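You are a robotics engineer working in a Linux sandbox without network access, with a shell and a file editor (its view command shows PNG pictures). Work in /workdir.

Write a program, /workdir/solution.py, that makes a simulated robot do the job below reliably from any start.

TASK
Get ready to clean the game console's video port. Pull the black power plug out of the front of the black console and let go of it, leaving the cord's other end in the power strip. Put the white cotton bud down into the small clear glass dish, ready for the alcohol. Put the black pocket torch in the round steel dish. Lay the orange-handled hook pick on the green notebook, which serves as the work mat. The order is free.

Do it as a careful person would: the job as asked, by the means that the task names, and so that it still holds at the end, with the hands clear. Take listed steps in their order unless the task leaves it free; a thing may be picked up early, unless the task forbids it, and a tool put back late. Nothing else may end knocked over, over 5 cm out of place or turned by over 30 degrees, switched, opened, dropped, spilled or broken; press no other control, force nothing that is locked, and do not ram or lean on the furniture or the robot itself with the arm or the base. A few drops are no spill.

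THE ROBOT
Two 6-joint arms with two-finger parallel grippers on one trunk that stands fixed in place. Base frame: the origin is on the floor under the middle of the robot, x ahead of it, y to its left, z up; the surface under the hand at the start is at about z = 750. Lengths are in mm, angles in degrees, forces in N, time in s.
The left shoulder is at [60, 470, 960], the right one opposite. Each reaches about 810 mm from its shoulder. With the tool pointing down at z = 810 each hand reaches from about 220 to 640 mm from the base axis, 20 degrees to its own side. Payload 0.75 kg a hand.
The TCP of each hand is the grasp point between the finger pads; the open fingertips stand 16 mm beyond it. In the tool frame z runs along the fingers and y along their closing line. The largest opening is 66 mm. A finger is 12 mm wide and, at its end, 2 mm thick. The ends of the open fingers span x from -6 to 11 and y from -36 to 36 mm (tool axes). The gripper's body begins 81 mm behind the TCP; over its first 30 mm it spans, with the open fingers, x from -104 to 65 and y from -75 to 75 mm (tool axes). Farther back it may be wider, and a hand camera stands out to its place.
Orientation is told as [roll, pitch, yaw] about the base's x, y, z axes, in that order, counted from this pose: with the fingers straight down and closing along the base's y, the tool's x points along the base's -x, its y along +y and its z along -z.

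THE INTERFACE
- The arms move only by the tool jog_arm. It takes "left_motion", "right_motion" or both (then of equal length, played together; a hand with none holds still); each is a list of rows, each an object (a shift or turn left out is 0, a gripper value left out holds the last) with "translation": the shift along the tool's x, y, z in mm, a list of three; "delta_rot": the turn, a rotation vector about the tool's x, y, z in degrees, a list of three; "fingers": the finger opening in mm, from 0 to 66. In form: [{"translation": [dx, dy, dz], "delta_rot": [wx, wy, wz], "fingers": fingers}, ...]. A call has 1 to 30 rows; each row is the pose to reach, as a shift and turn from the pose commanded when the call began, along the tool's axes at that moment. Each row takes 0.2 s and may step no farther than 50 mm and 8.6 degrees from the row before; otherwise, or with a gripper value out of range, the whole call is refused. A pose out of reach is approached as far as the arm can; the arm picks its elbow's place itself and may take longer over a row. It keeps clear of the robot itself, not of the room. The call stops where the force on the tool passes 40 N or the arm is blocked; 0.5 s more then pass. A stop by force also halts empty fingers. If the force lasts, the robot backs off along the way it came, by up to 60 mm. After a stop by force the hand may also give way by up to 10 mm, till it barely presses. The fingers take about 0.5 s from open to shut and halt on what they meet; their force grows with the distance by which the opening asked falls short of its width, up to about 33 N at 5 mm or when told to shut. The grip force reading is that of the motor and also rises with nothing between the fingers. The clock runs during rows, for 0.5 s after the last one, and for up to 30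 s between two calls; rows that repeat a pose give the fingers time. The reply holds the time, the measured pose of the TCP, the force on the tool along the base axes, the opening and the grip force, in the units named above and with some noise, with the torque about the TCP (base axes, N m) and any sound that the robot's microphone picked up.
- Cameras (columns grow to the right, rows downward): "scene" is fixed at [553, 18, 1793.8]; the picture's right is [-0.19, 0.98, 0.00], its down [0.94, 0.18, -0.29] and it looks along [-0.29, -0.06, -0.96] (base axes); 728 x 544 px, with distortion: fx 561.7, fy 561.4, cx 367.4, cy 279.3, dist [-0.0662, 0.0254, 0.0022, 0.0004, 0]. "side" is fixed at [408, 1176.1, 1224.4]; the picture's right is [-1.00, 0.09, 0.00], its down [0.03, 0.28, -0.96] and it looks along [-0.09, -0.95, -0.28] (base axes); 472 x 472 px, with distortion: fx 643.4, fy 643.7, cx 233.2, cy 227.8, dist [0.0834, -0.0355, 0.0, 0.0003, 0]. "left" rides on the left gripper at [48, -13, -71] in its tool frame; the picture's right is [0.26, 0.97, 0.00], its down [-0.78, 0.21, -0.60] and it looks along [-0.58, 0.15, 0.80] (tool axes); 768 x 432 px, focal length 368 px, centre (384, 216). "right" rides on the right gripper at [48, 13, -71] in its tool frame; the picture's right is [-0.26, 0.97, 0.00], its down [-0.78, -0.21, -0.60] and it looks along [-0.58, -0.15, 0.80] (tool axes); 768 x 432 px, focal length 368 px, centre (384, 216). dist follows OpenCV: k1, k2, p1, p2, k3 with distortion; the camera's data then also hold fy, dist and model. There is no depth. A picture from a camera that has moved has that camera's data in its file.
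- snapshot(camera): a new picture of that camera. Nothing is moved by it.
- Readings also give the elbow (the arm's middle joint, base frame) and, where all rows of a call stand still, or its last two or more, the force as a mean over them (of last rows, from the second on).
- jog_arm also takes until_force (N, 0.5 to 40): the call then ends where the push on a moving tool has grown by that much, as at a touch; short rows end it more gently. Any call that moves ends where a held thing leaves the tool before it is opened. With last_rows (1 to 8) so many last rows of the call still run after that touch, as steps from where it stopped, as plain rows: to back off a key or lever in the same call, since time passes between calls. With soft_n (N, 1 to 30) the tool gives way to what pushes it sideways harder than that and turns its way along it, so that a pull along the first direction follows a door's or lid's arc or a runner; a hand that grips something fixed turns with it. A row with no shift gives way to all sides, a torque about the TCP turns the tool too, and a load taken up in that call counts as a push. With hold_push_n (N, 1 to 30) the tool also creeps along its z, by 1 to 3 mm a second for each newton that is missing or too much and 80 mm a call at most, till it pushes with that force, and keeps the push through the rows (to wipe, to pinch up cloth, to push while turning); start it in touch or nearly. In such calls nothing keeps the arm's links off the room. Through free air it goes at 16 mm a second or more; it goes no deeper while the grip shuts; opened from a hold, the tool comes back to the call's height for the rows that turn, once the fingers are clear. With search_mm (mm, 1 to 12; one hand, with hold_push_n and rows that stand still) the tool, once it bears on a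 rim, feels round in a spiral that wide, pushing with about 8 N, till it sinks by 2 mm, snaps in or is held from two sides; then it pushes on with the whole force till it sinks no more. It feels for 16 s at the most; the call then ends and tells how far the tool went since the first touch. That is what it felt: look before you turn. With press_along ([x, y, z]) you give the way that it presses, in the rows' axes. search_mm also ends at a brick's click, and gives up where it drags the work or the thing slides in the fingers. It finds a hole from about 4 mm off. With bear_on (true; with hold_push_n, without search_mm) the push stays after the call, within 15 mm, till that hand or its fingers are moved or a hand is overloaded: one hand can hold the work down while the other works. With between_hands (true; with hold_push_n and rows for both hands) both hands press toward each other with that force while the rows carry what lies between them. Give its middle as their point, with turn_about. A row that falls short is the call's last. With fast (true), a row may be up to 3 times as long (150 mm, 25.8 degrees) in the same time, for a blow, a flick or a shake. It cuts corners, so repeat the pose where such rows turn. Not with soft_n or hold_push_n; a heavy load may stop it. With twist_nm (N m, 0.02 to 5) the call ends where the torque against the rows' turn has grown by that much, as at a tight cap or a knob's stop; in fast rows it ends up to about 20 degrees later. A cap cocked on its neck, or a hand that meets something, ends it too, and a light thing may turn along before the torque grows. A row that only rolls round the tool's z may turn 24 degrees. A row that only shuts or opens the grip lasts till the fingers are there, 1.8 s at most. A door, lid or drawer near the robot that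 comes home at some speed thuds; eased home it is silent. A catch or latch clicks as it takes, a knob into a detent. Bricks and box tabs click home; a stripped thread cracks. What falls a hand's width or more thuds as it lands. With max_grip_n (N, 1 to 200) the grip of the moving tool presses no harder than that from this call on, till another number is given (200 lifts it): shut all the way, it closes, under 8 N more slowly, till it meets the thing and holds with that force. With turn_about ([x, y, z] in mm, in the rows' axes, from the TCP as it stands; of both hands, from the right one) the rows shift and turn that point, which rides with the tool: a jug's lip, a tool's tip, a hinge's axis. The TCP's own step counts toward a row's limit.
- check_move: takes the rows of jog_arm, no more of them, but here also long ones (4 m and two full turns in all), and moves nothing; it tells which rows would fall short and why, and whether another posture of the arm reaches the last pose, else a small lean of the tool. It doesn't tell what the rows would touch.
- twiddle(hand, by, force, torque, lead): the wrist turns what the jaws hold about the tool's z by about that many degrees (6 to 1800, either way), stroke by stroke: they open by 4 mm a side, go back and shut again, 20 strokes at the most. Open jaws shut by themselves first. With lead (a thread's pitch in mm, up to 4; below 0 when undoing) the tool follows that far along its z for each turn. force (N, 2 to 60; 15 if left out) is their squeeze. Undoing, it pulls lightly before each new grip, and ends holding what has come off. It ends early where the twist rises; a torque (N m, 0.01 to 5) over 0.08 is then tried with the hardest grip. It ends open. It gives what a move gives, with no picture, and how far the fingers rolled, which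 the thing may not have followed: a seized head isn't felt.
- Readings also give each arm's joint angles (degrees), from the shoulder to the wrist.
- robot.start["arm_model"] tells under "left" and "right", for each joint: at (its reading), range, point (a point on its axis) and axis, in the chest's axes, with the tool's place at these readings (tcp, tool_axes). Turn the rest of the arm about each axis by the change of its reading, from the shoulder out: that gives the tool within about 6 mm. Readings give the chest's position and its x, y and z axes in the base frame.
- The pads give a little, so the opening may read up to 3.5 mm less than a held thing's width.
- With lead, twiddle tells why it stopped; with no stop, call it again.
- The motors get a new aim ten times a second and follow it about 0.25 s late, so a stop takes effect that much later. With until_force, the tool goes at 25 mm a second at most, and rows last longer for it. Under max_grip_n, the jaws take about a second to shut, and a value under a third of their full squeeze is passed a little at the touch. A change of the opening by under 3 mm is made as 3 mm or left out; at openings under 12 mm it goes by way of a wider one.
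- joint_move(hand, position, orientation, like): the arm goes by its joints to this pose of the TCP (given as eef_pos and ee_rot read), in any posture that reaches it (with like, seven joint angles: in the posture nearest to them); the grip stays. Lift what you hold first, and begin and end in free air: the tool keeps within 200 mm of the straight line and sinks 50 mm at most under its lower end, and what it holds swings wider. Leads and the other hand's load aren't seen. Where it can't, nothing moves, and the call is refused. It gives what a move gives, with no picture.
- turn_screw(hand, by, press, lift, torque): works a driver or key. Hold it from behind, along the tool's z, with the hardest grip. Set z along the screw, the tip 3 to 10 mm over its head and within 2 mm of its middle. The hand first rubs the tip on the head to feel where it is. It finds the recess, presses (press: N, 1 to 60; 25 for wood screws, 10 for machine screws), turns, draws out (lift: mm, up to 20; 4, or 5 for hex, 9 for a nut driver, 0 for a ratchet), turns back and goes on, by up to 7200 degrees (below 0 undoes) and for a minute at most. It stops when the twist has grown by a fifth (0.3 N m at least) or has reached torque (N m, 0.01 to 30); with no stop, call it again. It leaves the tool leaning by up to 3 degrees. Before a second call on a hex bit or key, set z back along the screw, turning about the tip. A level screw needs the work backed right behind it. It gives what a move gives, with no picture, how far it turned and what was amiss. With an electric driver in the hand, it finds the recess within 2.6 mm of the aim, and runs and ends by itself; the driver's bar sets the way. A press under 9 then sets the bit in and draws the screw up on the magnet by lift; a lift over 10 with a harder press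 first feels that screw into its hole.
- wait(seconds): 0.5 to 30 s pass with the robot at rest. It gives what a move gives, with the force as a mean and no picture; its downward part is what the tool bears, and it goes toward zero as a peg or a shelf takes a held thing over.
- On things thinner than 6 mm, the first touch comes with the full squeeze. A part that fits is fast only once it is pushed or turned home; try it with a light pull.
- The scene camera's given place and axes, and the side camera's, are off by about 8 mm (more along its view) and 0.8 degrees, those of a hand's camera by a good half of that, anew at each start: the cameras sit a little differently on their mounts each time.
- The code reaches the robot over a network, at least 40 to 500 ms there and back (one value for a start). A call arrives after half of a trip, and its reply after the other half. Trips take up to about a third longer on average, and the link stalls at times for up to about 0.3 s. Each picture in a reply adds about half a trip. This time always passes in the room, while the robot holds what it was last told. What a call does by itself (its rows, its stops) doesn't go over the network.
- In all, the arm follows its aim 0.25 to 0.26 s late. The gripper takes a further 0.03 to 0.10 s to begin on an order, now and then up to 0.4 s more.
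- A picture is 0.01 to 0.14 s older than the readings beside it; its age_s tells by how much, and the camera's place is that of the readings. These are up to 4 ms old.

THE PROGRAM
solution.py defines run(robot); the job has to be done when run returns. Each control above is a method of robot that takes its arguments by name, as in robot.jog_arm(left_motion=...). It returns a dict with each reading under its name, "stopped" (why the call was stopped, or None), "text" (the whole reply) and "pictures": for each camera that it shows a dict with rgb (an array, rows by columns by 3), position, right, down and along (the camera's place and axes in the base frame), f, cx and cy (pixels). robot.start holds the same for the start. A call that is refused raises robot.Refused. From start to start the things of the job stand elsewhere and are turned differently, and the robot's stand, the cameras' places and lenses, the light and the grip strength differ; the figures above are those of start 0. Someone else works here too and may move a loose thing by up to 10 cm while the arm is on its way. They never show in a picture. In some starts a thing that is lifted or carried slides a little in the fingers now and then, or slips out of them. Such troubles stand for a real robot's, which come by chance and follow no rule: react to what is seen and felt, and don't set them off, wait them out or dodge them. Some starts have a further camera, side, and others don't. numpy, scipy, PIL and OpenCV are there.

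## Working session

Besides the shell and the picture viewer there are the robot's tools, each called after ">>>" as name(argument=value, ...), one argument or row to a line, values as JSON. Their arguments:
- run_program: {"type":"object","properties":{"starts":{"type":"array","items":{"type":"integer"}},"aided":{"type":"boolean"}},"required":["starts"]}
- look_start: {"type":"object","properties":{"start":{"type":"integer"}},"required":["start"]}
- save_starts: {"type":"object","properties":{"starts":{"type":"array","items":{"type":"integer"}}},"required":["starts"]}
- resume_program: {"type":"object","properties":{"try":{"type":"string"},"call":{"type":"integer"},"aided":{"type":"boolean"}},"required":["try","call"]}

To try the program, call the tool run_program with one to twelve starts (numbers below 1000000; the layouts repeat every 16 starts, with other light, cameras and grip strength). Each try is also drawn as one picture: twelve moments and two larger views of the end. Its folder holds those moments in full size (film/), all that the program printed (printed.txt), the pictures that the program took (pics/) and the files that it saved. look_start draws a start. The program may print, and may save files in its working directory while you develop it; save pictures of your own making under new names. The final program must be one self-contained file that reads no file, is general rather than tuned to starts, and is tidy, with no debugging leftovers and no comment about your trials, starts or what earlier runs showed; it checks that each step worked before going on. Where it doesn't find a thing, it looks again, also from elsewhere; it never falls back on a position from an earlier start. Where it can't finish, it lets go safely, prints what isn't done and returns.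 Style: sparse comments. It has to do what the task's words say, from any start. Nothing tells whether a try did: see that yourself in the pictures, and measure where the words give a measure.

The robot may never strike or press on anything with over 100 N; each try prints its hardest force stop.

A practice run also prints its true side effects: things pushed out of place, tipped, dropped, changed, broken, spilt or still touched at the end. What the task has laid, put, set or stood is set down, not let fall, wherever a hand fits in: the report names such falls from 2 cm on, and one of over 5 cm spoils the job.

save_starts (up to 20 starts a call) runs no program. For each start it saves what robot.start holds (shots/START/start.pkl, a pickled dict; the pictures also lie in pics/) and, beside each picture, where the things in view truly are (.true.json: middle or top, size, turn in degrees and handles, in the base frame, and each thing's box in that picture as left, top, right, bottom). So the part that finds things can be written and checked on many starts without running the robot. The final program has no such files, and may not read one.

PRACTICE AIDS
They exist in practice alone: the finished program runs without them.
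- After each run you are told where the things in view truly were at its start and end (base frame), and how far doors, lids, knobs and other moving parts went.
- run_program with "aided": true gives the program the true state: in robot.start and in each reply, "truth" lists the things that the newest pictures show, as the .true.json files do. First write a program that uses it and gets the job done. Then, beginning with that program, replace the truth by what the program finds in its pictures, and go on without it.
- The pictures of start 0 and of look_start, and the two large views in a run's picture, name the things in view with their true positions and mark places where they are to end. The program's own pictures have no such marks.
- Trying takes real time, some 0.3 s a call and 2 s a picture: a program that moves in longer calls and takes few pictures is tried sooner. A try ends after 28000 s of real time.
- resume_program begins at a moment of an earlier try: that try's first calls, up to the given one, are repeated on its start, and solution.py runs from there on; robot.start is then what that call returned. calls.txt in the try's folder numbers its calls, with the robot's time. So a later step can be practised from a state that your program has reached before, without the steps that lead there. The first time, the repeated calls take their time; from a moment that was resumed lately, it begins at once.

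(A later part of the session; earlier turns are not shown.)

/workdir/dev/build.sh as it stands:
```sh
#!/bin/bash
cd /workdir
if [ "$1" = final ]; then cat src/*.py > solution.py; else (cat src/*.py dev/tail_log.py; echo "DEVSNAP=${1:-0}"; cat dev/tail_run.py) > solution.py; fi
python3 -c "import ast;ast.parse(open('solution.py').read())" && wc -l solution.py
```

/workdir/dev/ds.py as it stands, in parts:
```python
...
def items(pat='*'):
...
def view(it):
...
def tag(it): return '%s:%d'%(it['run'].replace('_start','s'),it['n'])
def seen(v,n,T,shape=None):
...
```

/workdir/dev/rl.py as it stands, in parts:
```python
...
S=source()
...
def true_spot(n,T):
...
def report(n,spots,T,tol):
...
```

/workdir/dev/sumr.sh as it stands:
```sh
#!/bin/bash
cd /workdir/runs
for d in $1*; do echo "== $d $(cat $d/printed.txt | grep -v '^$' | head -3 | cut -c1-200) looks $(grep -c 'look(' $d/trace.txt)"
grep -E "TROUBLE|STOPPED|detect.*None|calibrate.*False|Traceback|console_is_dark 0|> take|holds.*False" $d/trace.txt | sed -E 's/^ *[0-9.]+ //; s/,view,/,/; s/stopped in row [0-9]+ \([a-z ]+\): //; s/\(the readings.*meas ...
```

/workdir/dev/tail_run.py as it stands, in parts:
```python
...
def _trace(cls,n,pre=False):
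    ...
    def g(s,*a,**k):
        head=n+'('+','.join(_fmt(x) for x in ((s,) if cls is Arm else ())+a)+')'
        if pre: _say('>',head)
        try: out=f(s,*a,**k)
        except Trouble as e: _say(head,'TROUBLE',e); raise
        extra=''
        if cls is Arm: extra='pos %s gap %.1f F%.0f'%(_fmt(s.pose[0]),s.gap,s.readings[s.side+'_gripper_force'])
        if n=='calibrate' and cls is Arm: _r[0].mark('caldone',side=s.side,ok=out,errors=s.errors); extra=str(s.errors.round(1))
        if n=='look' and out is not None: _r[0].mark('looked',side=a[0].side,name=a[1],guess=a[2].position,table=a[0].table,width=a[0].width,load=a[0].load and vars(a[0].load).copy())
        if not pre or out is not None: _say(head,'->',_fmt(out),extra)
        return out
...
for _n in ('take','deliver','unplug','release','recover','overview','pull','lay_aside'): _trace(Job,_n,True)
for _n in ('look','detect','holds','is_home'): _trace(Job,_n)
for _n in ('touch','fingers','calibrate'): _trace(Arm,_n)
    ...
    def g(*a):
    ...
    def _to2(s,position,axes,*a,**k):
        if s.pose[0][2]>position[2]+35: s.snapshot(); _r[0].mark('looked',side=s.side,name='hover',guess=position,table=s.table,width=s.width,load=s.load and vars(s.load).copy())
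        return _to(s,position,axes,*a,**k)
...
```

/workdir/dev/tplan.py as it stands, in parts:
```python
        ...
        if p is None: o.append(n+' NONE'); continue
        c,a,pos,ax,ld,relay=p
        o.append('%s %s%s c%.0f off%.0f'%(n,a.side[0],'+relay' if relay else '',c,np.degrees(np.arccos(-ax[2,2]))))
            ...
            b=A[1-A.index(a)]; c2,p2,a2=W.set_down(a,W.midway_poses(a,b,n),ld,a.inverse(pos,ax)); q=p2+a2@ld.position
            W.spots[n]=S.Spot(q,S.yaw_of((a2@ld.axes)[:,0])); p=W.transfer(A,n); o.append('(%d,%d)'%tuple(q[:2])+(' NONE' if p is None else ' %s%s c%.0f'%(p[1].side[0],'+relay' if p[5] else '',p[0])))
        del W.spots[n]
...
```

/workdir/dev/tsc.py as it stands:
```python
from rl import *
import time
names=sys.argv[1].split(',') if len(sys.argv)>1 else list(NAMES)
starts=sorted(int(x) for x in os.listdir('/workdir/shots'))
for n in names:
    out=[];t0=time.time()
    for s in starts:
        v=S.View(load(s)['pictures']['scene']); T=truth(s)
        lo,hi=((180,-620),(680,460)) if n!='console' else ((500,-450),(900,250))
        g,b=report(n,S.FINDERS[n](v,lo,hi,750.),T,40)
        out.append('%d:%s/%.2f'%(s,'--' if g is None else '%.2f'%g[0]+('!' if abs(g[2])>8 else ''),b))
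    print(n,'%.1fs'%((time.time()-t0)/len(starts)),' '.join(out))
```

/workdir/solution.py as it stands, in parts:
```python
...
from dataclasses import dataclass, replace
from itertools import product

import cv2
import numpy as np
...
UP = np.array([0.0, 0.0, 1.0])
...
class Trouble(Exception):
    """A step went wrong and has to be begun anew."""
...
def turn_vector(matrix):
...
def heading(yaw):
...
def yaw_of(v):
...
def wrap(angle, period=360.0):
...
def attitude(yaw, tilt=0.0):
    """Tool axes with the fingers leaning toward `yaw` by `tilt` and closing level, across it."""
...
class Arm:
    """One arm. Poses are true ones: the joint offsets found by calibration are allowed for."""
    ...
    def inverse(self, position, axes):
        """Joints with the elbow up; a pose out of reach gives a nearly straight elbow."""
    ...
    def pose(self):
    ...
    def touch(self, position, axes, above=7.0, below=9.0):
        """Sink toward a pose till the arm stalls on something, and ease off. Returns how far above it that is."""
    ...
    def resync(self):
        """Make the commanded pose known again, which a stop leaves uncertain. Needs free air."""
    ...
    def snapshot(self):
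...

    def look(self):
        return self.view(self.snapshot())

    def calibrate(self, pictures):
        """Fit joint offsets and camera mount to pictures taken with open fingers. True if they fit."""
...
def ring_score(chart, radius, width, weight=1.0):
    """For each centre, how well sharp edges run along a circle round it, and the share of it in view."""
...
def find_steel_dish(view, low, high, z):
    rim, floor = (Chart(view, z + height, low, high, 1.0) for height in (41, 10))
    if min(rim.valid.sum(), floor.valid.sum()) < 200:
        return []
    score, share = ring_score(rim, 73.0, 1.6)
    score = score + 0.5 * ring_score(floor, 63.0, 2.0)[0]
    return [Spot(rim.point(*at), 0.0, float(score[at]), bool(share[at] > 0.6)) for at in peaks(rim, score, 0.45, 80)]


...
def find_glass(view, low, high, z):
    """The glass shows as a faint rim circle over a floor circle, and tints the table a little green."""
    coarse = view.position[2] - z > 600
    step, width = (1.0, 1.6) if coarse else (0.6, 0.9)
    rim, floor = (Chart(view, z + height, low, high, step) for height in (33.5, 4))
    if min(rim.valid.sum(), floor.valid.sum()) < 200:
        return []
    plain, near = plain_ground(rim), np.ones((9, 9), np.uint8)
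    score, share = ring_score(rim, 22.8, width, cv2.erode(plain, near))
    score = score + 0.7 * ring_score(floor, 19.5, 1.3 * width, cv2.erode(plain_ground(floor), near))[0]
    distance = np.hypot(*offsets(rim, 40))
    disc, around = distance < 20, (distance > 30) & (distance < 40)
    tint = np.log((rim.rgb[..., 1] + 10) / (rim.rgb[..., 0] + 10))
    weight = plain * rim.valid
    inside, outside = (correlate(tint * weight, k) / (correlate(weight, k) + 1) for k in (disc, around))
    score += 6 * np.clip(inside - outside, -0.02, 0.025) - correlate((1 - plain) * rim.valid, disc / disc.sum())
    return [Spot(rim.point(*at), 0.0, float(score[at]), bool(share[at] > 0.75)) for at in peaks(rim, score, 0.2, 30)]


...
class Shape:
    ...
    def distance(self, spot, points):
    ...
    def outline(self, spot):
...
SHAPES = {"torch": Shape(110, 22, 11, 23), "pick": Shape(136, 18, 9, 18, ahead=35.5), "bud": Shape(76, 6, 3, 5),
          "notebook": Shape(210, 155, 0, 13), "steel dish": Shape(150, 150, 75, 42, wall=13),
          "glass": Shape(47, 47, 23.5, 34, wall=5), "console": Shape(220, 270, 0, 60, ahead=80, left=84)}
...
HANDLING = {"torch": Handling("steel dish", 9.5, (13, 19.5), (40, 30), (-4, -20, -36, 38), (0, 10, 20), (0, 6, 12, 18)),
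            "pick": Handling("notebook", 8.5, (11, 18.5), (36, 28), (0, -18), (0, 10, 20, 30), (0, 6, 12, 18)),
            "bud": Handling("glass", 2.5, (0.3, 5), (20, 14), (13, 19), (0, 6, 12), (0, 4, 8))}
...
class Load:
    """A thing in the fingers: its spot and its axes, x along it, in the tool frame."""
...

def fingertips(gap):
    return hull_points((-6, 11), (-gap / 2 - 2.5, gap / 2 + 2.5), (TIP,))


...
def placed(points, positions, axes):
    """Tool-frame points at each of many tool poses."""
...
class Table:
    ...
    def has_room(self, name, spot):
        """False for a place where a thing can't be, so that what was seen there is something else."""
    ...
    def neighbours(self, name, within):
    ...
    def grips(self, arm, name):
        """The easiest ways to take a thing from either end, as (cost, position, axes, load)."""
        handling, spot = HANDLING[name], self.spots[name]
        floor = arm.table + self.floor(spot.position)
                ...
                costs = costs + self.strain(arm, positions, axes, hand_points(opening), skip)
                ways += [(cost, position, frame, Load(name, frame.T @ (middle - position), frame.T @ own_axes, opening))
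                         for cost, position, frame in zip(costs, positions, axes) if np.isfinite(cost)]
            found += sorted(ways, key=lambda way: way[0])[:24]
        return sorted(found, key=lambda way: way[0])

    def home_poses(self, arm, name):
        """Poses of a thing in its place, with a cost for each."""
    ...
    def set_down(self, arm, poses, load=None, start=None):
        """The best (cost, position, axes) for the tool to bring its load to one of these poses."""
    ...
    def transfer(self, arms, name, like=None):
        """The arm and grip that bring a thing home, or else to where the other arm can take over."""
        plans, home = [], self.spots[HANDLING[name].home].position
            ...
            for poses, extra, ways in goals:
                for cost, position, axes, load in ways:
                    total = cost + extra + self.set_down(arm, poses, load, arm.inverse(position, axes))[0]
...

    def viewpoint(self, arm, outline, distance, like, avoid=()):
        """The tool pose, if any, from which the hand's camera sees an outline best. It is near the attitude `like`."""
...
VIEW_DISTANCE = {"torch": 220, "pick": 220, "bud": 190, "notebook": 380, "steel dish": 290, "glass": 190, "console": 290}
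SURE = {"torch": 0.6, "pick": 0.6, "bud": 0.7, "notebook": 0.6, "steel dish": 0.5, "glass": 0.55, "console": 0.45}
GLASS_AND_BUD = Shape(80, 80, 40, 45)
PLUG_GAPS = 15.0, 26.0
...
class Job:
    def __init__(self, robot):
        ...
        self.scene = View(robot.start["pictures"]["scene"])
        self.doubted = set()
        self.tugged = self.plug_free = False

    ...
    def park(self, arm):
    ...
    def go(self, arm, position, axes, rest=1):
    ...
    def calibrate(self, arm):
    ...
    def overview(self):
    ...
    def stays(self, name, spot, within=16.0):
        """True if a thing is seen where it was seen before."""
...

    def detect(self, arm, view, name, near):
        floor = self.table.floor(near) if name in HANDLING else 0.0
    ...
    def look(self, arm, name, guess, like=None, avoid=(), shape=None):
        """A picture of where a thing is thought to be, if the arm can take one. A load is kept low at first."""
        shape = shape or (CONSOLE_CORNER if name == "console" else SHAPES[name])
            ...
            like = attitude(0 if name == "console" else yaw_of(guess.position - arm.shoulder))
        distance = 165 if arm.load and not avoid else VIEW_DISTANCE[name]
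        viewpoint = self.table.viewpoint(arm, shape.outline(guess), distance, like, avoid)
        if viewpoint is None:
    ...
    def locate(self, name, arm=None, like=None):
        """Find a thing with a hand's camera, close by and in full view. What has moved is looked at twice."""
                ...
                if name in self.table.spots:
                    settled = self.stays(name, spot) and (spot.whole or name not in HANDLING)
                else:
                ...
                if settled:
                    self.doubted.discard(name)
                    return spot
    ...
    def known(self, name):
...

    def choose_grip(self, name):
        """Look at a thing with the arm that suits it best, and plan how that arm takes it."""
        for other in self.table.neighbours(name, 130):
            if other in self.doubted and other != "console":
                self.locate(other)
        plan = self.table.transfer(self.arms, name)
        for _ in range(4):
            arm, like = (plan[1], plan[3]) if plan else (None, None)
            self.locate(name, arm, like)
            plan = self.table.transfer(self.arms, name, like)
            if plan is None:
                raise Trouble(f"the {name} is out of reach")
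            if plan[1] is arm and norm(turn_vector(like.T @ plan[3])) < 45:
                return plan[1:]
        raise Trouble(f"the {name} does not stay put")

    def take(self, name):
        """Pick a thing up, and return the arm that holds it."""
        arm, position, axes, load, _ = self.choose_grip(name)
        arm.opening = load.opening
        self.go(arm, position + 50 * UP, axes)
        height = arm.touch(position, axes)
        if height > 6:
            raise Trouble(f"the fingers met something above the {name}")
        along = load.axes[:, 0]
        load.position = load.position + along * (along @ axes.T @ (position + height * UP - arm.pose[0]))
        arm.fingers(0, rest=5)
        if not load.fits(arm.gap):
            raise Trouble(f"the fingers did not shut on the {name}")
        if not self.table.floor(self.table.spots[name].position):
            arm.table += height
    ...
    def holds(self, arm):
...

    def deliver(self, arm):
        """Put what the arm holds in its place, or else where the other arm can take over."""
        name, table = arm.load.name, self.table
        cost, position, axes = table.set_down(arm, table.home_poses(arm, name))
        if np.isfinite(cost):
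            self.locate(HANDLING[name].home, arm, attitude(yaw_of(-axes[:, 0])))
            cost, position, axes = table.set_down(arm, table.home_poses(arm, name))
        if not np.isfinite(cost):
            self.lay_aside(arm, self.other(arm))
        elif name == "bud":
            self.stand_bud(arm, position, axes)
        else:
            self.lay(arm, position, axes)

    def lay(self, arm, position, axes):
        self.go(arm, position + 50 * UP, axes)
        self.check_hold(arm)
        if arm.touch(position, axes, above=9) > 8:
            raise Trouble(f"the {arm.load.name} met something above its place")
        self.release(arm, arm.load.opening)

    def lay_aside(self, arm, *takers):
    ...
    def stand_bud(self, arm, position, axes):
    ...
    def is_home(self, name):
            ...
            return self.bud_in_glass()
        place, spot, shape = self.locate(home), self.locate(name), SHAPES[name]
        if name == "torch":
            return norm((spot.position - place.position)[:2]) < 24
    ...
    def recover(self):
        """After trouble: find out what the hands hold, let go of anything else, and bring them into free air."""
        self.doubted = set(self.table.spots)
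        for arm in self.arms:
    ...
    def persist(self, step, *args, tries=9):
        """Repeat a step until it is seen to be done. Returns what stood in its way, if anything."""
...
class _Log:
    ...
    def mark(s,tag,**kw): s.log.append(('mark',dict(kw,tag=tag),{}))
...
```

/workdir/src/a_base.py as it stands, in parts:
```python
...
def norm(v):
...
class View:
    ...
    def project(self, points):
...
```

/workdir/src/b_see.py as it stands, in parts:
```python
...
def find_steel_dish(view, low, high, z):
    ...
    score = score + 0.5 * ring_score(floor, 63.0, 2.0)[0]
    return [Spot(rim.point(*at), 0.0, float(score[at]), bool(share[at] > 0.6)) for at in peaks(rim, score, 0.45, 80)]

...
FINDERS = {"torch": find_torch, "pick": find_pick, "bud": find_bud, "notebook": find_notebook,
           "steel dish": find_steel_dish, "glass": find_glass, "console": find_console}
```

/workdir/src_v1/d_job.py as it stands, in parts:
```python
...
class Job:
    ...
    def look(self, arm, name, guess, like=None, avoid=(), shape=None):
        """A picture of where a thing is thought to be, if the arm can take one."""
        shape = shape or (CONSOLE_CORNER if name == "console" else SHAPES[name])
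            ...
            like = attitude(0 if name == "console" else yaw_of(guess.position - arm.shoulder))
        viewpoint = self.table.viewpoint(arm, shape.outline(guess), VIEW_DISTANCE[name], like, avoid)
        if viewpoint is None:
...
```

View /workdir/view/m.png

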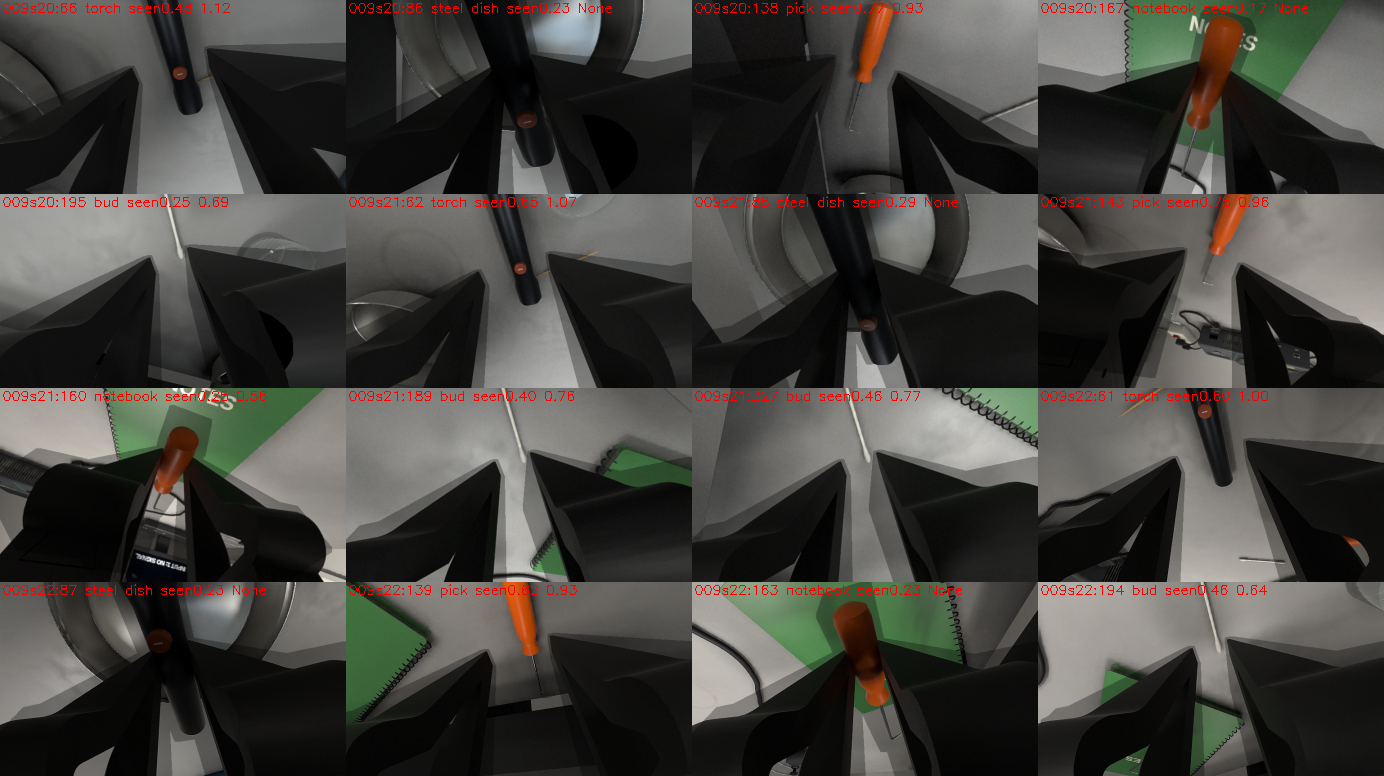

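```bash
cd /workdir; sed -i 's/for at in peaks(rim, score, 0.45, 80)/for at in peaks(rim, score, 0.15, 80)/' src/b_see.py; cd dev; cat > thov.py <<'E'
from ds import *
for it in items(sys.argv[1]):
    if it['name']=='hover':
        v=view(it); T=it['T']; o=[]
        near=sorted(('torch','pick','bud'),key=lambda n:np.linalg.norm(true_spot(n,T)[0][:2]-it['guess'][:2]))[0]
        for n in ([near] if not it['load'] else [])+['steel dish','glass']:
            if it['load'] and (it['load'],n)!=('torch','steel dish'): continue
            sp=S.FINDERS[n](v,it['guess']-130,it['guess']+130,it['table']); g,b=report(n,sp,T,25)
            o.append('%s seen%.2f %s f%.2f'%(n[:5],seen(v,n,T),g and '%.2f %s %.0f'%(g[0],g[1].round(0),g[2]),b))
        if o: print(tag(it),'L' if it['load'] else '',' | '.join(o))
E
python3 thov.py '009*'; python3 tds.py 'steel dish'; python3 tsc.py 'steel dish'
```

```text
009s18:69  torch seen0.67 1.13 [  6. -10.] 0 f0.00 | steel seen0.15 None f0.41 | glass seen0.00 None f0.21
009s18:91 L steel seen0.33 0.52 [ 7. -3.] 0 f0.00
009s18:152  pick seen1.00 0.97 [4. 3.] -0 f0.00 | steel seen0.06 None f0.22 | glass seen0.42 0.48 [ 4. -1.] 0 f0.33
009s18:198  pick seen0.83 0.97 [6. 2.] -0 f0.00 | steel seen0.00 None f0.25 | glass seen0.00 None f0.00
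009s18:253  bud seen0.62 0.75 [ 7. -2.] -0 f0.00 | steel seen0.00 None f0.18 | glass seen0.08 None f0.24
009s19:66  torch seen0.58 1.03 [ 1. -9.] -0 f0.00 | steel seen0.04 None f0.22 | glass seen0.00 None f0.00
009s19:91 L steel seen0.17 0.29 [ 1. -3.] 0 f0.00
009s19:148  pick seen0.71 0.92 [7. 4.] 0 f0.00 | steel seen0.00 None f0.21 | glass seen0.15 None f0.00
009s19:193  pick seen0.46 0.91 [ 4. -4.] -1 f0.00 | steel seen0.00 None f0.00 | glass seen0.00 None f0.00
009s19:247  bud seen0.54 0.69 [ 5. -4.] -0 f0.00 | steel seen0.00 None f0.23 | glass seen0.00 None f0.30
009s20:66  torch seen0.48 1.12 [-9. -7.] 1 f0.00 | steel seen0.10 None f0.23 | glass seen0.00 None f0.00
009s20:86 L steel seen0.23 0.27 [-8. -4.] 0 f0.00
009s20:138  pick seen0.77 0.93 [-2.  1.] 0 f0.00 | steel seen0.15 None f0.17 | glass seen0.00 None f0.00
009s20:195  bud seen0.25 0.69 [-13.   1.] 1 f0.45 | steel seen0.02 None f0.00 | glass seen0.50 0.24 [-10.   8.] 0 f0.23
009s21:62  torch seen0.65 1.07 [ 8. -6.] 0 f0.00 | steel seen0.12 None f0.23 | glass seen0.35 0.39 [ 6. -1.] 0 f0.00
009s21:88 L steel seen0.29 0.43 [ 9. -3.] 0 f0.00
009s21:143  pick seen0.75 0.96 [ 9. -6.] -1 f0.00 | steel seen0.25 None f0.20 | glass seen0.42 None f0.24
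009s21:189  bud seen0.40 0.77 [9. 1.] -0 f0.48 | steel seen0.00 None f0.00 | glass seen0.00 None f0.26
009s21:227  bud seen0.46 0.76 [ 9. -3.] 0 f0.48 | steel seen0.00 None f0.17 | glass seen0.00 None f0.28
009s22:61  torch seen0.60 1.00 [8. 1.] -1 f0.00 | steel seen0.00 None f0.24 | glass seen0.00 None f0.20
009s22:87 L steel seen0.23 0.37 [15. -6.] 0 f0.00
009s22:139  pick seen0.62 0.93 [5. 5.] 1 f0.00 | steel seen0.00 None f0.18 | glass seen0.00 None f0.20
009s22:194  bud seen0.46 0.64 [8. 2.] -0 f0.00 | steel seen0.00 None f0.19 | glass seen0.15 None f0.23
009s23:65  torch seen0.62 1.11 [  1. -14.] 1 f0.00 | steel seen0.19 None f0.24 | glass seen0.00 None f0.00
009s23:83 L steel seen0.29 0.44 [ 4. -5.] 0 f0.00
009s23:133  pick seen0.54 0.94 [2. 5.] 1 f0.00 | steel seen0.19 0.23 [-20.  14.] 0 f0.30 | glass seen0.44 0.49 [ 2. -0.] 0 f0.28
009s23:186  bud seen0.54 0.80 [-6. -3.] 1 f0.00 | steel seen0.00 None f0.22 | glass seen0.00 None f0.28
008s17:87 seen 0.98 fl 0 s1.14 d[ 2. -8.] yaw0  false 0.16
008s18:50 seen 1.00 fl 0 s0.93 d[-4.  5.] yaw0  false 0.35
008s19:82 seen 0.79 fl 0 s1.14 d[ 2. -8.] yaw0  false 0.17
008s19:321 seen 0.79 fl 0 s0.94 d[ 2. -6.] yaw0  false 0.16
009s18:50 seen 0.85 fl 0 s0.98 d[-5.  5.] yaw0  false 0.27
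009s20:48 seen 1.00 fl 0 s0.98 d[2. 8.] yaw0  false 0.16
009s22:48 seen 1.00 fl 0 s0.93 d[-5.  2.] yaw0  false 0.33
009s22:84 seen 1.00 fl 0 s1.12 d[ 2. -6.] yaw0  false 0.15
009s23:49 seen 1.00 fl 0 s0.84 d[ 2. -5.] yaw0  false 0.29
steel dish 54 flagged 9 scores [0.8, 0.84, 0.93] false max 0.35
steel dish 0.2s 0:0.76/0.45 1:0.85/0.51 2:0.78/0.48 3:0.84/0.66 4:0.79/0.41 5:0.59/0.42 6:0.83/0.53 7:0.79/0.42 8:0.52/0.49 9:0.81/0.43 10:0.49/0.53 11:0.76/0.44 12:0.57/0.46 13:0.52/0.52 14:0.63/0.51 15:0.73/0.47 17:0.68/0.44 18:--/0.44 19:0.88/0.45 20:0.72/0.49 21:0.77/0.65 22:0.54/0.45 23:0.63/0.52 24:0.72/0.50 25:0.50/0.50 26:0.42/0.44 27:0.77/0.50 28:0.65/0.43 29:0.69/0.47 30:0.77/0.52 31:0.72/0.51 32:0.74/0.48 33:0.50/0.37 34:0.55/0.49 35:0.57/0.48 36:0.63/0.38
```

```bash
cd /workdir/dev; cat > fitring.py <<'E'
from ds import *
name=sys.argv[1]; its=[it for it in items() if it['side']!='scene']
gauge={}
for it in its:
    if it['name'] in('torch','pick','bud') and not it['load']:
        n=it['name']; c,_=true_spot(n,it['T'])
        if c[2]>764 or np.linalg.norm((c-it['guess'])[:2])>40: continue
        g,b=report(n,S.FINDERS[n](view(it),c-100,c+100,it['table']),it['T'],20)
        if g and g[3]: gauge.setdefault((it['run'],it['side']),[]).append(g[1])
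tab={}
for it in its: tab[(it['run'],it['side'])]=it['table']
zs,rs=(np.arange(0,50,3.),np.arange(48,80,1.)) if name=='steel dish' else (np.arange(0,42,2.),np.arange(14,27,.5))
acc=np.zeros((len(zs),len(rs))); k=0; a=np.radians(np.arange(0,360,3)); u=np.c_[np.cos(a),np.sin(a),0*a]
for it in its:
    key=(it['run'],it['side'])
    if it['name']!=name or key not in gauge: continue
    v=view(it)
    if seen(v,name,it['T'])<0.7: continue
    c=np.r_[true_spot(name,it['T'])[0][:2]+np.median(gauge[key],0),tab[key]]
    g=np.log(v.rgb.mean(2).astype(np.float32)+10); g=cv2.GaussianBlur(g,(0,0),0.8)
    f=lambda P:cv2.remap(g,v.project(P).astype(np.float32).reshape(-1,len(a),2),None,cv2.INTER_LINEAR).reshape(len(zs),len(rs),-1)
    P=lambda dr:c+zs[:,None,None,None]*S.UP+(rs[None,:,None,None]+dr)*u
    e=np.abs(f(P(.5))-f(P(-.5))); e=np.minimum(e/np.median(e),6).mean(2); acc+=e; k+=1
acc/=k; print(k); print('    ',' '.join('%2d'%r for r in rs))
for z,row in zip(zs,acc): print('%3d '%z,' '.join('%2d'%(10*x) for x in row))
E
python3 fitring.py 'steel dish'; python3 fitring.py glass
```

```text
43
     48 49 50 51 52 53 54 55 56 57 58 59 60 61 62 63 64 65 66 67 68 69 70 71 72 73 74 75 76 77 78 79
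  0   5  5  6  6  7  7  7  8  9 10 12 13 15 17 19 21 25 28 29 27 25 21 18 16 14 14 14 14 16 16 15 15
  3   5  5  6  6  7  7  7  8  9 10 12 14 16 19 21 25 27 30 29 26 23 19 16 15 14 14 14 14 15 16 15 16
  6   4  5  5  6  7  7  8  9 10 11 13 15 17 21 25 28 31 31 28 25 20 17 15 14 13 13 13 14 15 16 16 16
  9   5  5  5  6  7  8  8  9 11 12 14 16 18 23 28 32 33 31 27 22 17 15 14 13 12 12 13 15 16 16 17 18
 12   5  5  6  6  7  7  8 10 11 13 15 18 21 26 32 34 33 30 24 18 15 13 13 12 12 12 14 15 16 18 19 20
 15   5  6  6  7  7  8  9 10 12 14 16 20 24 31 34 34 29 25 19 16 14 12 12 12 12 13 15 16 18 20 21 22
 18   5  6  6  7  8  8  9 11 12 16 18 23 29 33 33 29 25 21 17 15 13 12 12 12 13 14 16 18 21 22 22 22
 21   6  6  7  8  8  9 10 12 15 17 20 26 29 30 29 24 21 19 15 14 13 13 13 13 14 15 18 21 24 23 23 23
 24   6  7  7  8  9 10 12 14 16 19 23 26 26 26 25 21 19 17 14 14 13 13 13 14 15 18 22 25 24 23 25 24
 27   7  8  9 10 10 12 14 15 18 21 23 24 24 23 21 19 18 16 14 13 13 13 14 15 18 22 26 25 25 26 27 26
 30   8  9  9 10 11 13 15 17 19 21 22 22 21 20 19 17 16 15 13 12 13 13 15 18 23 26 27 27 29 29 26 24
 33   9  9  9 11 13 14 16 17 20 20 20 19 19 18 17 16 15 13 12 12 13 14 18 22 26 27 29 31 32 28 25 22
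 36   9  9 10 12 14 15 16 18 20 19 18 18 17 17 16 15 14 13 12 11 13 17 22 26 28 31 33 33 30 25 24 19
 39   9 10 12 14 15 16 17 19 18 18 17 16 16 16 16 15 13 12 11 12 15 21 25 29 32 33 35 32 28 25 19 13
 42  10 12 13 14 15 16 18 18 17 16 15 16 15 16 15 14 13 12 13 15 20 25 28 30 33 35 34 31 25 19 13  9
 45  12 13 13 14 16 17 17 16 15 15 15 15 15 15 15 14 13 15 16 19 24 28 28 31 34 34 30 25 18 15 10  8
 48  12 13 14 15 16 16 16 15 15 14 14 15 15 15 15 15 16 18 20 23 26 29 29 31 31 28 24 19 15 12  9  8
79
     14 14 15 15 16 16 17 17 18 18 19 19 20 20 21 21 22 22 23 23 24 24 25 25 26 26
  0  13 14 14 15 16 16 17 17 19 20 21 22 23 22 21 19 17 14 13 11 10  9  9  9  8  8
  2  13 13 14 15 16 17 18 19 19 21 21 22 22 22 21 19 17 15 13 11 10  9  9  9  8  8
  4  12 12 14 15 16 17 19 20 21 22 21 20 20 20 20 19 17 15 13 12 11 10  9  9  8  8
  6  12 12 13 15 16 18 20 21 21 22 21 19 19 19 19 18 17 15 14 13 12 10  9  9  8  8
  8  12 13 14 15 17 18 19 20 20 21 20 19 19 19 18 17 16 15 14 13 12 11 10  9  8  8
 10  13 14 14 15 16 17 18 19 19 20 19 19 19 18 17 17 16 15 14 13 13 12 11 10  9  8
 12  14 14 14 15 16 16 17 18 18 18 19 19 19 19 17 17 16 15 14 13 13 12 11 10  9  9
 14  13 13 14 15 16 16 16 17 17 17 18 18 19 19 18 17 16 15 14 13 13 12 11 11 10  9
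 16  13 14 14 15 15 15 15 16 16 16 17 17 18 19 18 17 16 15 14 14 13 12 11 11 11 10
 18  13 14 15 15 15 14 14 15 16 16 16 17 17 18 18 17 17 16 15 14 13 12 12 11 11 11
 20  13 13 14 14 14 14 13 14 15 15 16 16 17 17 17 17 17 16 15 15 14 13 12 12 12 11
 22  13 13 13 13 13 13 13 14 15 15 15 16 16 17 17 17 17 16 16 15 14 13 13 12 12 11
 24  12 13 13 12 12 12 12 14 15 15 15 16 16 17 17 17 17 16 16 16 16 15 14 13 12 11
 26  12 12 12 12 12 12 12 13 14 15 15 16 16 17 17 16 17 17 16 17 16 15 14 13 12 11
 28  12 11 11 11 11 12 12 13 14 14 15 15 16 17 17 17 17 17 17 17 17 16 15 14 12 11
 30  11 11 10 11 11 11 11 12 13 14 15 16 16 17 17 18 18 18 18 17 17 16 15 14 12 11
 32  11 10 10 10 10 10 10 12 13 14 14 15 17 17 18 19 19 19 18 17 17 16 15 13 11 10
 34  10 10 10 10 10 10 10 11 12 13 14 15 17 18 19 19 20 20 20 19 17 15 13 11 10  9
 36  10 10 10 10 10 10 10 12 12 13 14 15 17 19 19 20 20 20 20 18 16 14 12 10  9  8
 38  10 10 10 10 10 10 11 12 13 13 15 16 18 19 19 19 19 19 18 17 15 12 11 10  9  8
 40  10 10 10 10 10 11 12 12 13 14 15 16 18 19 18 18 19 18 17 15 13 11 10  9  9  9
```

```bash
cd /workdir; python3 - <<'E'
def sub(f,a,b):
    s=open(f).read(); assert s.count(a)==1,(f,a,s.count(a)); open(f,'w').write(s.replace(a,b))
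def cut(f,a,b,new=''):
    s=open(f).read(); i=s.index(a); j=s.index(b,i); open(f,'w').write(s[:i]+new+s[j:])
A,B,C,D=['src/%s.py'%n for n in('a_base','b_see','c_plan','d_job')]
sub(B,'for height in (41, 10))','for height in (41, 12.5))')
sub(B,'ring_score(rim, 73.0, 1.6)','ring_score(rim, 73.5, 1.6)')
sub(B,'for height in (33.5, 4))','for height in (34.5, 4))')
sub(B,'ring_score(rim, 22.8, width','ring_score(rim, 22.5, width')
sub(D,'SURE = {"torch": 0.6, "pick": 0.6, "bud": 0.7, "notebook": 0.6, "steel dish": 0.5, "glass": 0.55, "console": 0.45}\n',
'''SURE = {"torch": 0.6, "pick": 0.6, "bud": 0.7, "notebook": 0.6, "steel dish": 0.55, "glass": 0.55, "console": 0.45}
''')
sub(D,'''        self.doubted = set()
''','''        self.seen_by = {}
''')
sub(D,'''        distance = 165 if arm.load and not avoid else VIEW_DISTANCE[name]
        viewpoint = self.table.viewpoint(arm, shape.outline(guess), distance, like, avoid)''','''        viewpoint = self.table.viewpoint(arm, shape.outline(guess), VIEW_DISTANCE[name], like, avoid)''')
sub(D,' if the arm can take one. A load is kept low at first."""',' if the arm can take one."""')
cut(D,'    def detect(','    def look(','''    def sightings(self, arm, view, name, near):
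        floor = self.table.floor(near) if name in HANDLING else 0.0
        spots = FINDERS[name](view, near - 175, near + 175, arm.table + floor)
        return [spot for spot in spots if self.table.has_room(name, spot)]

    def detect(self, arm, view, name, near):
        spots = self.sightings(arm, view, name, near)
        return next((spot for spot in spots if spot.score >= SURE[name] - 0.12 * self.stays(name, spot)), None)

    def in_place(self, arm, view, name):
        """True if the part of a thing that shows from just above it is where the thing was seen before."""
        last = self.table.spots[name]
        for spot in self.sightings(arm, view, name, last.position)[:1]:
            aside = abs((spot.position - last.position) @ heading(last.yaw + 90))
            in_line = name not in HANDLING or (aside < 5 and abs(wrap(spot.yaw - last.yaw, 180)) < 8)
            return in_line and self.stays(name, spot)
        return False

    def way_clear(self, arm, view, position, axes):
        """False if a dish shows in a new place, where the hand would meet it."""
        points = placed(arm.points(), position, axes)
        return not any(spot.score > 0.26 and not self.stays(name, spot) and SHAPES[name].distance(spot, points).min() < 6
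                       for name in ("steel dish", "glass") for spot in self.sightings(arm, view, name, position)[:1])

''')
sub(D,'''                    settled = self.stays(name, spot) and (spot.whole or name not in HANDLING)''','''                    settled = self.stays(name, spot) and (spot.whole or arm is not None and arm.load)''')
sub(D,'self.doubted.discard(name)','self.seen_by[name] = seer')
cut(D,'    def choose_grip(','        height = arm.touch(','''    def choose_grip(self, name):
        """Look at a thing and its place with the arm that suits them best, and plan how that arm takes it."""
        home = HANDLING[name].home
        for other in self.table.neighbours(name, 130):
            if other not in self.seen_by and other != "console":
                self.locate(other)
        plan = self.table.transfer(self.arms, name)
        for _ in range(4):
            arm, like = (plan.arm, plan.axes) if plan else (None, None)
            if plan and not plan.midway and name != "bud" and self.seen_by.get(home) is not arm:
                self.locate(home, arm)
            self.locate(name, arm, like)
            plan = self.table.transfer(self.arms, name, like)
            if plan is None:
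                raise Trouble(f"the {name} is out of reach")
            if plan.arm is arm and norm(turn_vector(like.T @ plan.axes)) < 45:
                return plan
        raise Trouble(f"the {name} does not stay put")

    def take(self, name):
        """Pick a thing up, and return the arm that holds it."""
        for _ in range(2):
            _, position, axes, load, arm, _ = self.choose_grip(name)
            arm.opening = load.opening
            self.go(arm, position + 50 * UP, axes, rest=3)
            view = arm.look()
            if self.in_place(arm, view, name) and self.way_clear(arm, view, position, axes):
                break
            self.seen_by.clear()
''')
cut(D,'    def deliver(','    def lay(','''    def deliver(self, arm):
        """Put what the arm holds in its place, or else where the other arm can take over."""
        name, table = arm.load.name, self.table
        home = HANDLING[name].home
        for _ in range(2):
            cost, position, axes = table.set_down(arm, table.home_poses(arm, name))
            if np.isfinite(cost) and (name == "bud" or self.seen_by.get(home) is not arm):
                self.locate(home, arm, attitude(yaw_of(-axes[:, 0])))
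                cost, position, axes = table.set_down(arm, table.home_poses(arm, name))
            if not np.isfinite(cost):
                return self.lay_aside(arm, self.other(arm))
            if name == "bud":
                return self.stand_bud(arm, position, axes)
            self.go(arm, position + 50 * UP, axes, rest=3)
            if home == "notebook" or self.in_place(arm, arm.look(), home):
                break
            self.seen_by.clear()
        self.lay(arm, position, axes)

''')
sub(D,'''    def lay(self, arm, position, axes):
        self.go(arm, position + 50 * UP, axes)
''','''    def lay(self, arm, position, axes):
''')
sub(D,'''            if np.isfinite(cost):
                return self.lay(arm, position, axes)''','''            if np.isfinite(cost):
                self.go(arm, position + 50 * UP, axes)
                return self.lay(arm, position, axes)''')
sub(D,'''        place, spot, shape = self.locate(home), self.locate(name), SHAPES[name]
''','''        place, shape = self.locate(home), SHAPES[name]
        spot = self.locate(name, self.seen_by[home])
''')
sub(D,'self.doubted = set(self.table.spots)','self.seen_by.clear()')
sub(C,'''def fingertips(gap):''','''class Grip(NamedTuple):
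    """A way to take a thing. `midway` tells that the arm can only bring it to where the other one takes over."""
    cost: float
    position: np.ndarray
    axes: np.ndarray
    load: Load
    arm: Arm
    midway: bool = False


def fingertips(gap):''')
sub(A,'from itertools import product\n','from itertools import product\nfrom typing import NamedTuple\n')
sub(C,'"""The easiest ways to take a thing from either end, as (cost, position, axes, load)."""','"""The easiest ways for an arm to take a thing, with the hand turned either way."""')
sub(C,'''                ways += [(cost, position, frame, Load(name, frame.T @ (middle - position), frame.T @ own_axes, opening))
''','''                ways += [Grip(cost, position, frame, Load(name, frame.T @ (middle - position), frame.T @ own_axes, opening), arm)
''')
sub(C,'''            found += sorted(ways, key=lambda way: way[0])[:24]
        return sorted(found, key=lambda way: way[0])''','''            found += sorted(ways, key=lambda way: way.cost)[:24]
        return sorted(found, key=lambda way: way.cost)''')
cut(C,'''                for cost, position, axes, load in ways:''','    def viewpoint(','''                for way in ways:
                    cost = way.cost + extra + self.set_down(arm, poses, way.load, arm.inverse(way.position, way.axes))[0]
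                    cost += 0 if like is None else 0.03 * norm(turn_vector(like.T @ way.axes))
                    plans.append(way._replace(cost=cost, midway=extra > 0))
        return min((plan for plan in plans if np.isfinite(plan.cost)), key=lambda plan: plan.cost, default=None)

''')
sub(C,'"""The arm and grip that bring a thing home, or else to where the other arm can take over."""','"""The best grip to bring a thing home, if there is any. It is near the attitude `like`."""')
f='dev/tail_run.py'
sub(f,"('look','detect','holds','is_home')","('look','detect','holds','is_home','in_place','way_clear')")
sub(f,"if s.pose[0][2]>position[2]+35: s.snapshot(); _r[0].mark(","if 0: _r[0].mark(")
sub(f,"        if not pre or out","        if n=='in_place': _r[0].mark('looked',side=a[0].side,name='hover',guess=s.table.spots[a[2]].position,table=a[0].table,width=a[0].width,load=a[0].load and vars(a[0].load).copy())\n        if not pre or out")
sub('dev/tplan.py','c,a,pos,ax,ld,relay=p','c,pos,ax,ld,a,relay=p')
sub('dev/tplan.py','p[1].side[0]','p[4].side[0]')
sub('dev/sumr.sh','|holds.*False','|holds.*False|in_place.*False|way_clear.*False')
E
cd dev; ./build.sh 0; cat >> ../solution.py <<'E'

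def _exp(robot):
    J=Job(robot)
    for arm in J.arms: arm.resync()
    J.overview()
    for arm in J.arms: J.calibrate(arm)
    for name in ("console", "notebook", "steel dish", "torch", "glass", "pick", "bud"): J.known(name)
    _j=Arm.jog
    F=[200]
    def j(s,*a,**k): return _j(s,*a,max_grip_n=F[0],**k)
    Arm.jog=j
    for k in range(14):
        F[0]=(200,12)[k%2]
        try:
            arm=J.take('bud'); g=arm.gap
            J.locate('glass',arm); J.park(arm); g2=arm.gap
            J.lay_aside(arm)
            print(k,F[0],arm.side,'ok %.1f %.1f'%(g,g2))
        except Trouble as e:
            print(k,F[0],'TROUBLE',str(e)[-110:]); J.recover(); J.persist(J.empty_hands)
_run=_exp
E
```

```text
1493 solution.py
```

>>> run_program(
  starts=[21,24],
  aided=true,
)

```text
start 21: the program ran to its end; ended at 1130 s after 638 calls; force stops 1, the hardest at 40 N; side effects: none; picture: runs/010_start21/film.png
truly, at the start (base frame, mm): console power plug middle [657.0, -148.0, 779.0], turned -90.0 degrees; cotton bud middle [290.0, -4.0, 752.0], turned -136.0 degrees; small glass dish middle [529.0, -232.0, 767.0], turned 94.0 degrees; pocket torch middle [481.0, -270.0, 760.0], turned -91.0 degrees; steel parts dish middle [336.0, -340.0, 771.0], turned -34.0 degrees; hook pick middle [362.0, -130.0, 758.0], turned -17.0 degrees; notebook middle [356.0, 166.0, 756.0], turned 102.0 degrees; torch button middle [480.0, -285.0, 770.0], slid to -0.0 (shut 0.0, open 2.0); wooden toothpick middle [515.0, -302.0, 753.0], turned 13.0 degrees; bottle cap middle [685.0, -372.0, 937.0], turned -102.0 degrees; console video plug middle [565.0, 47.0, 755.0], turned -140.0 degrees; alcohol bottle middle [685.0, -372.0, 846.0], turned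 -102.0 degrees; console power cord middle [692.0, -204.0, 763.0]; console power button middle [722.0, -134.0, 807.0], slid to -0.0 (shut 0.0, open 2.0); video lead middle [662.0, 202.0, 754.0]; power strip switch middle [772.0, -275.0, 783.0], turned to 12.0 degrees (shut -12.0, open 12.0)
truly, at the end (base frame, mm): 
truly, parts that move: torch button slides from 0 (shut) to 2 (open) mm: -0 at the start, -0 to -0 on the way, -0 at the end; console power button slides from 0 (shut) to 2 (open) mm: -0 at the start, -0 to -0 on the way, -0 at the end; power strip switch turns from -12 (shut) to 12 (open) degrees: 12 at the start, 12 to 12 on the way, 12 at the end; number one button slides from 0 (shut) to 2 (open) mm: -0 at the start, -0 to -0 on the way, -0 at the end; number two button slides from 0 (shut) to 2 (open) mm: -0 at the start, -0 to -0 on the way, -0 at the end; number three button slides from 0 (shut) to 2 (open) mm: -0 at the start, -0 to -0 on the way, -0 at the end; left thumb stick turns from 0 (shut) to 20 (open) degrees: 0 at the start, 0 to 0 on the way, 0 at the end; number four button slides from 0 (shut) to 2 (open) mm: -0 at the start, -0 to -0 on the way, -0 at the end
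0 200 right ok 1.0 1.0
1 12 right ok 2.3 2.3
2 200 right ok 1.8 1.8
3 12 right ok 1.3 1.3
4 200 TROUBLE pped: stopped in row 12 (right hand): the held thing left the tool; the commanded pose is now the measured one
5 12 right ok 2.3 2.3
6 200 right ok 1.8 1.8
7 12 right ok 2.9 2.1
8 200 right ok 1.3 1.0
9 12 right ok 2.9 2.1
10 200 right ok 1.0 1.0
11 12 TROUBLE the fingers did not shut on the bud
12 200 right ok 1.0 1.0
13 12 right ok 2.3 2.3

start 24: the program ran to its end; ended at 1224 s after 678 calls; force stops 0; side effects: none; picture: runs/010_start24/film.png
truly, at the start (base frame, mm): console power plug middle [657.0, -198.0, 779.0], turned -90.0 degrees; cotton bud middle [408.0, 14.0, 752.0], turned -46.0 degrees; small glass dish middle [473.0, -194.0, 767.0], turned 61.0 degrees; pocket torch middle [481.0, -320.0, 760.0], turned -91.0 degrees; steel parts dish middle [352.0, -347.0, 771.0], turned 14.0 degrees; hook pick middle [388.0, -90.0, 758.0], turned 4.0 degrees; notebook middle [341.0, 225.0, 756.0], turned 15.0 degrees; torch button middle [480.0, -335.0, 770.0], slid to -0.0 (shut 0.0, open 2.0); bottle cap middle [685.0, -422.0, 937.0], turned -102.0 degrees; wooden toothpick middle [515.0, -352.0, 753.0], turned 13.0 degrees; alcohol bottle middle [685.0, -422.0, 846.0], turned -102.0 degrees; console power cord middle [692.0, -254.0, 763.0]; console video plug middle [565.0, -3.0, 755.0], turned -140.0 degrees; console power button middle [722.0, -184.0, 807.0], slid to -0.0 (shut 0.0, open 2.0); power strip switch middle [772.0, -325.0, 783.0], turned to 12.0 degrees (shut -12.0, open 12.0)
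truly, at the end (base frame, mm): console power plug middle [657.0, -198.0, 779.0], turned -90.0 degrees; cotton bud middle [285.0, -21.0, 752.0], turned 75.0 degrees; small glass dish middle [473.0, -194.0, 767.0], turned 61.0 degrees; pocket torch middle [481.0, -320.0, 760.0], turned -91.0 degrees; steel parts dish middle [352.0, -347.0, 771.0], turned 14.0 degrees; hook pick middle [388.0, -90.0, 758.0], turned 4.0 degrees; notebook middle [341.0, 225.0, 756.0], turned 15.0 degrees; console video plug middle [565.0, -3.0, 755.0], turned -140.0 degrees; number one button middle [532.0, 464.0, 779.0], slid to -0.0 (shut 0.0, open 2.0); left thumb stick middle [557.0, 479.0, 791.0], turned to 0.0 degrees (shut 0.0, open 20.0); number two button middle [532.0, 445.0, 779.0], slid to -0.0 (shut 0.0, open 2.0); number three button middle [532.0, 426.0, 779.0], slid to -0.0 (shut 0.0, open 2.0); left stick dome middle [557.0, 479.0, 778.0], turned to 0.0 degrees (shut 0.0, open 20.0); number four button middle [532.0, 407.0, 779.0], slid to -0.0 (shut 0.0, open 2.0); game controller middle [530.0, 435.0, 764.0], turned -90.0 degrees; link button middle [556.0, 435.0, 779.0], slid to -0.0 (shut 0.0, open 2.0)
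truly, parts that move: torch button slides from 0 (shut) to 2 (open) mm: -0 at the start, -0 to -0 on the way, -0 at the end; console power button slides from 0 (shut) to 2 (open) mm: -0 at the start, -0 to -0 on the way, -0 at the end; power strip switch turns from -12 (shut) to 12 (open) degrees: 12 at the start, 12 to 12 on the way, 12 at the end; number four button slides from 0 (shut) to 2 (open) mm: -0 at the start, -0 to -0 on the way, -0 at the end; number three button slides from 0 (shut) to 2 (open) mm: -0 at the start, -0 to -0 on the way, -0 at the end; right thumb stick turns from 0 (shut) to 20 (open) degrees: 0 at the start, 0 to 0 on the way, 0 at the end; number two button slides from 0 (shut) to 2 (open) mm: -0 at the start, -0 to -0 on the way, -0 at the end; right stick dome turns from 0 (shut) to 20 (open) degrees: 0 at the start, 0 to 0 on the way, 0 at the end
0 200 right ok 1.1 1.1
1 12 right ok 1.3 1.3
2 200 right ok 1.1 1.1
3 12 right ok 1.3 1.3
4 200 right ok 2.0 2.0
5 12 right ok 2.2 2.2
6 200 right ok 2.0 2.0
7 12 right ok 1.8 1.8
8 200 right ok 1.3 1.3
9 12 right ok 2.0 2.0
10 200 right ok 1.5 1.5
11 12 right ok 2.2 2.2
12 200 right ok 1.8 1.8
13 12 right ok 2.2 2.2
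```

```bash
cd /workdir; dev/sumr.sh 010 40 | cut -c1-1500; grep -B6 -A3 "STOPPED" runs/010_start21/trace.txt | cut -c1-220 | head -60
```

```text
== 010_start21 0 200 right ok 1.0 1.0
1 12 right ok 2.3 2.3
2 200 right ok 1.8 1.8 looks 43
c56 T(bud);c101 T(bud);c143 T(bud);c185 T(bud);c228 T(bud);c252 STOPPED right the held thing left the tool pos [443, -248, 946] gap 0;c252 lay_aside(right) TROUBLE the right arm was stopped: the held thing left the tool;c252 holds(right) -> False ;c253 T(bud);c308 T(bud);c357 T(bud);c399 T(bud);c439 T(bud);c483 T(bud);c525 T(bud);c540 STOPPED right the force on the tool passed its limit at 40 N  pos [303, -4, 764] gap 0;c540 take(bud) TROUBLE the fingers did not shut on the bud;c545 T(bud);c594 T(bud);
== 010_start24 0 200 right ok 1.1 1.1
1 12 right ok 1.3 1.3
2 200 right ok 1.1 1.1 looks 40
c59 T(bud);c67 way_clear(right,[414, 2, 766],R(y-46 t-6)) -> False ;c83 way_clear(right,[415, 2, 766],R(y-46 t-6)) -> False ;c123 T(bud);c173 T(bud);c214 T(bud);c255 T(bud);c297 T(bud);c338 T(bud);c380 T(bud);c424 T(bud);c466 T(bud);c509 T(bud);c550 T(bud);c593 T(bud);c635 T(bud);
 441.5 c246 fingers(right,0) -> None pos [302.2, 1.3, 760.3] gap 1.0 F33
 444.3 c247 holds(right) -> True 
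 444.3 c247 take(bud) -> right 
 449.6 c250 look(right,glass,Spot(538,-233|0 s0.75),None,..) -> view 
 449.6 c250 detect(right,view,glass,[538.2, -233.0, 778.8]) -> Spot(538,-233|0 s0.78) 
 453.7 c251 > lay_aside(right)
 457.7 c252 STOPPED right stopped in row 12 (right hand): the held thing left the tool; the commanded pose is now the measured one pos [443.7, -248.5, 946.9] gap 0.0
 457.7 c252 lay_aside(right) TROUBLE the right arm was stopped: stopped in row 12 (right hand): the held thing left the tool; the commanded pose is now the measured one
 457.7 c252 > recover()
 457.7 c252 holds(right) -> False 
--
 931.7 c525 > take(bud)
 937.1 c528 look(right,bud,Spot(299,-21|75 s0.00),R(y75 t-0),..) -> view 
 937.1 c528 detect(right,view,bud,[298.8, -21.2, 750.0]) -> Spot(299,-21|75 s0.90) 
 942.8 c531 in_place(right,view,bud) -> True 
 942.8 c531 way_clear(right,view,[303.9, -2.6, 760.2],R(y75 t-0)) -> True 
 955.0 c539 touch(right,[303.9, -2.6, 760.2],R(y75 t-0)) -> 4.1 pos [304.2, -3.1, 764.3] gap 20.0 F0
 956.6 c540 STOPPED right stopped in row 1 (right hand): the force on the tool passed its limit at 40 N (the readings are from after the stop); the commanded pose is now the measured one pos [303.4, -4.0, 764.6] gap 0.0
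 956.6 c540 fingers(right,0) -> None pos [303.4, -4.0, 764.6] gap 0.0 F0
 956.6 c540 take(bud) TROUBLE the fingers did not shut on the bud
 956.6 c540 > recover()
```

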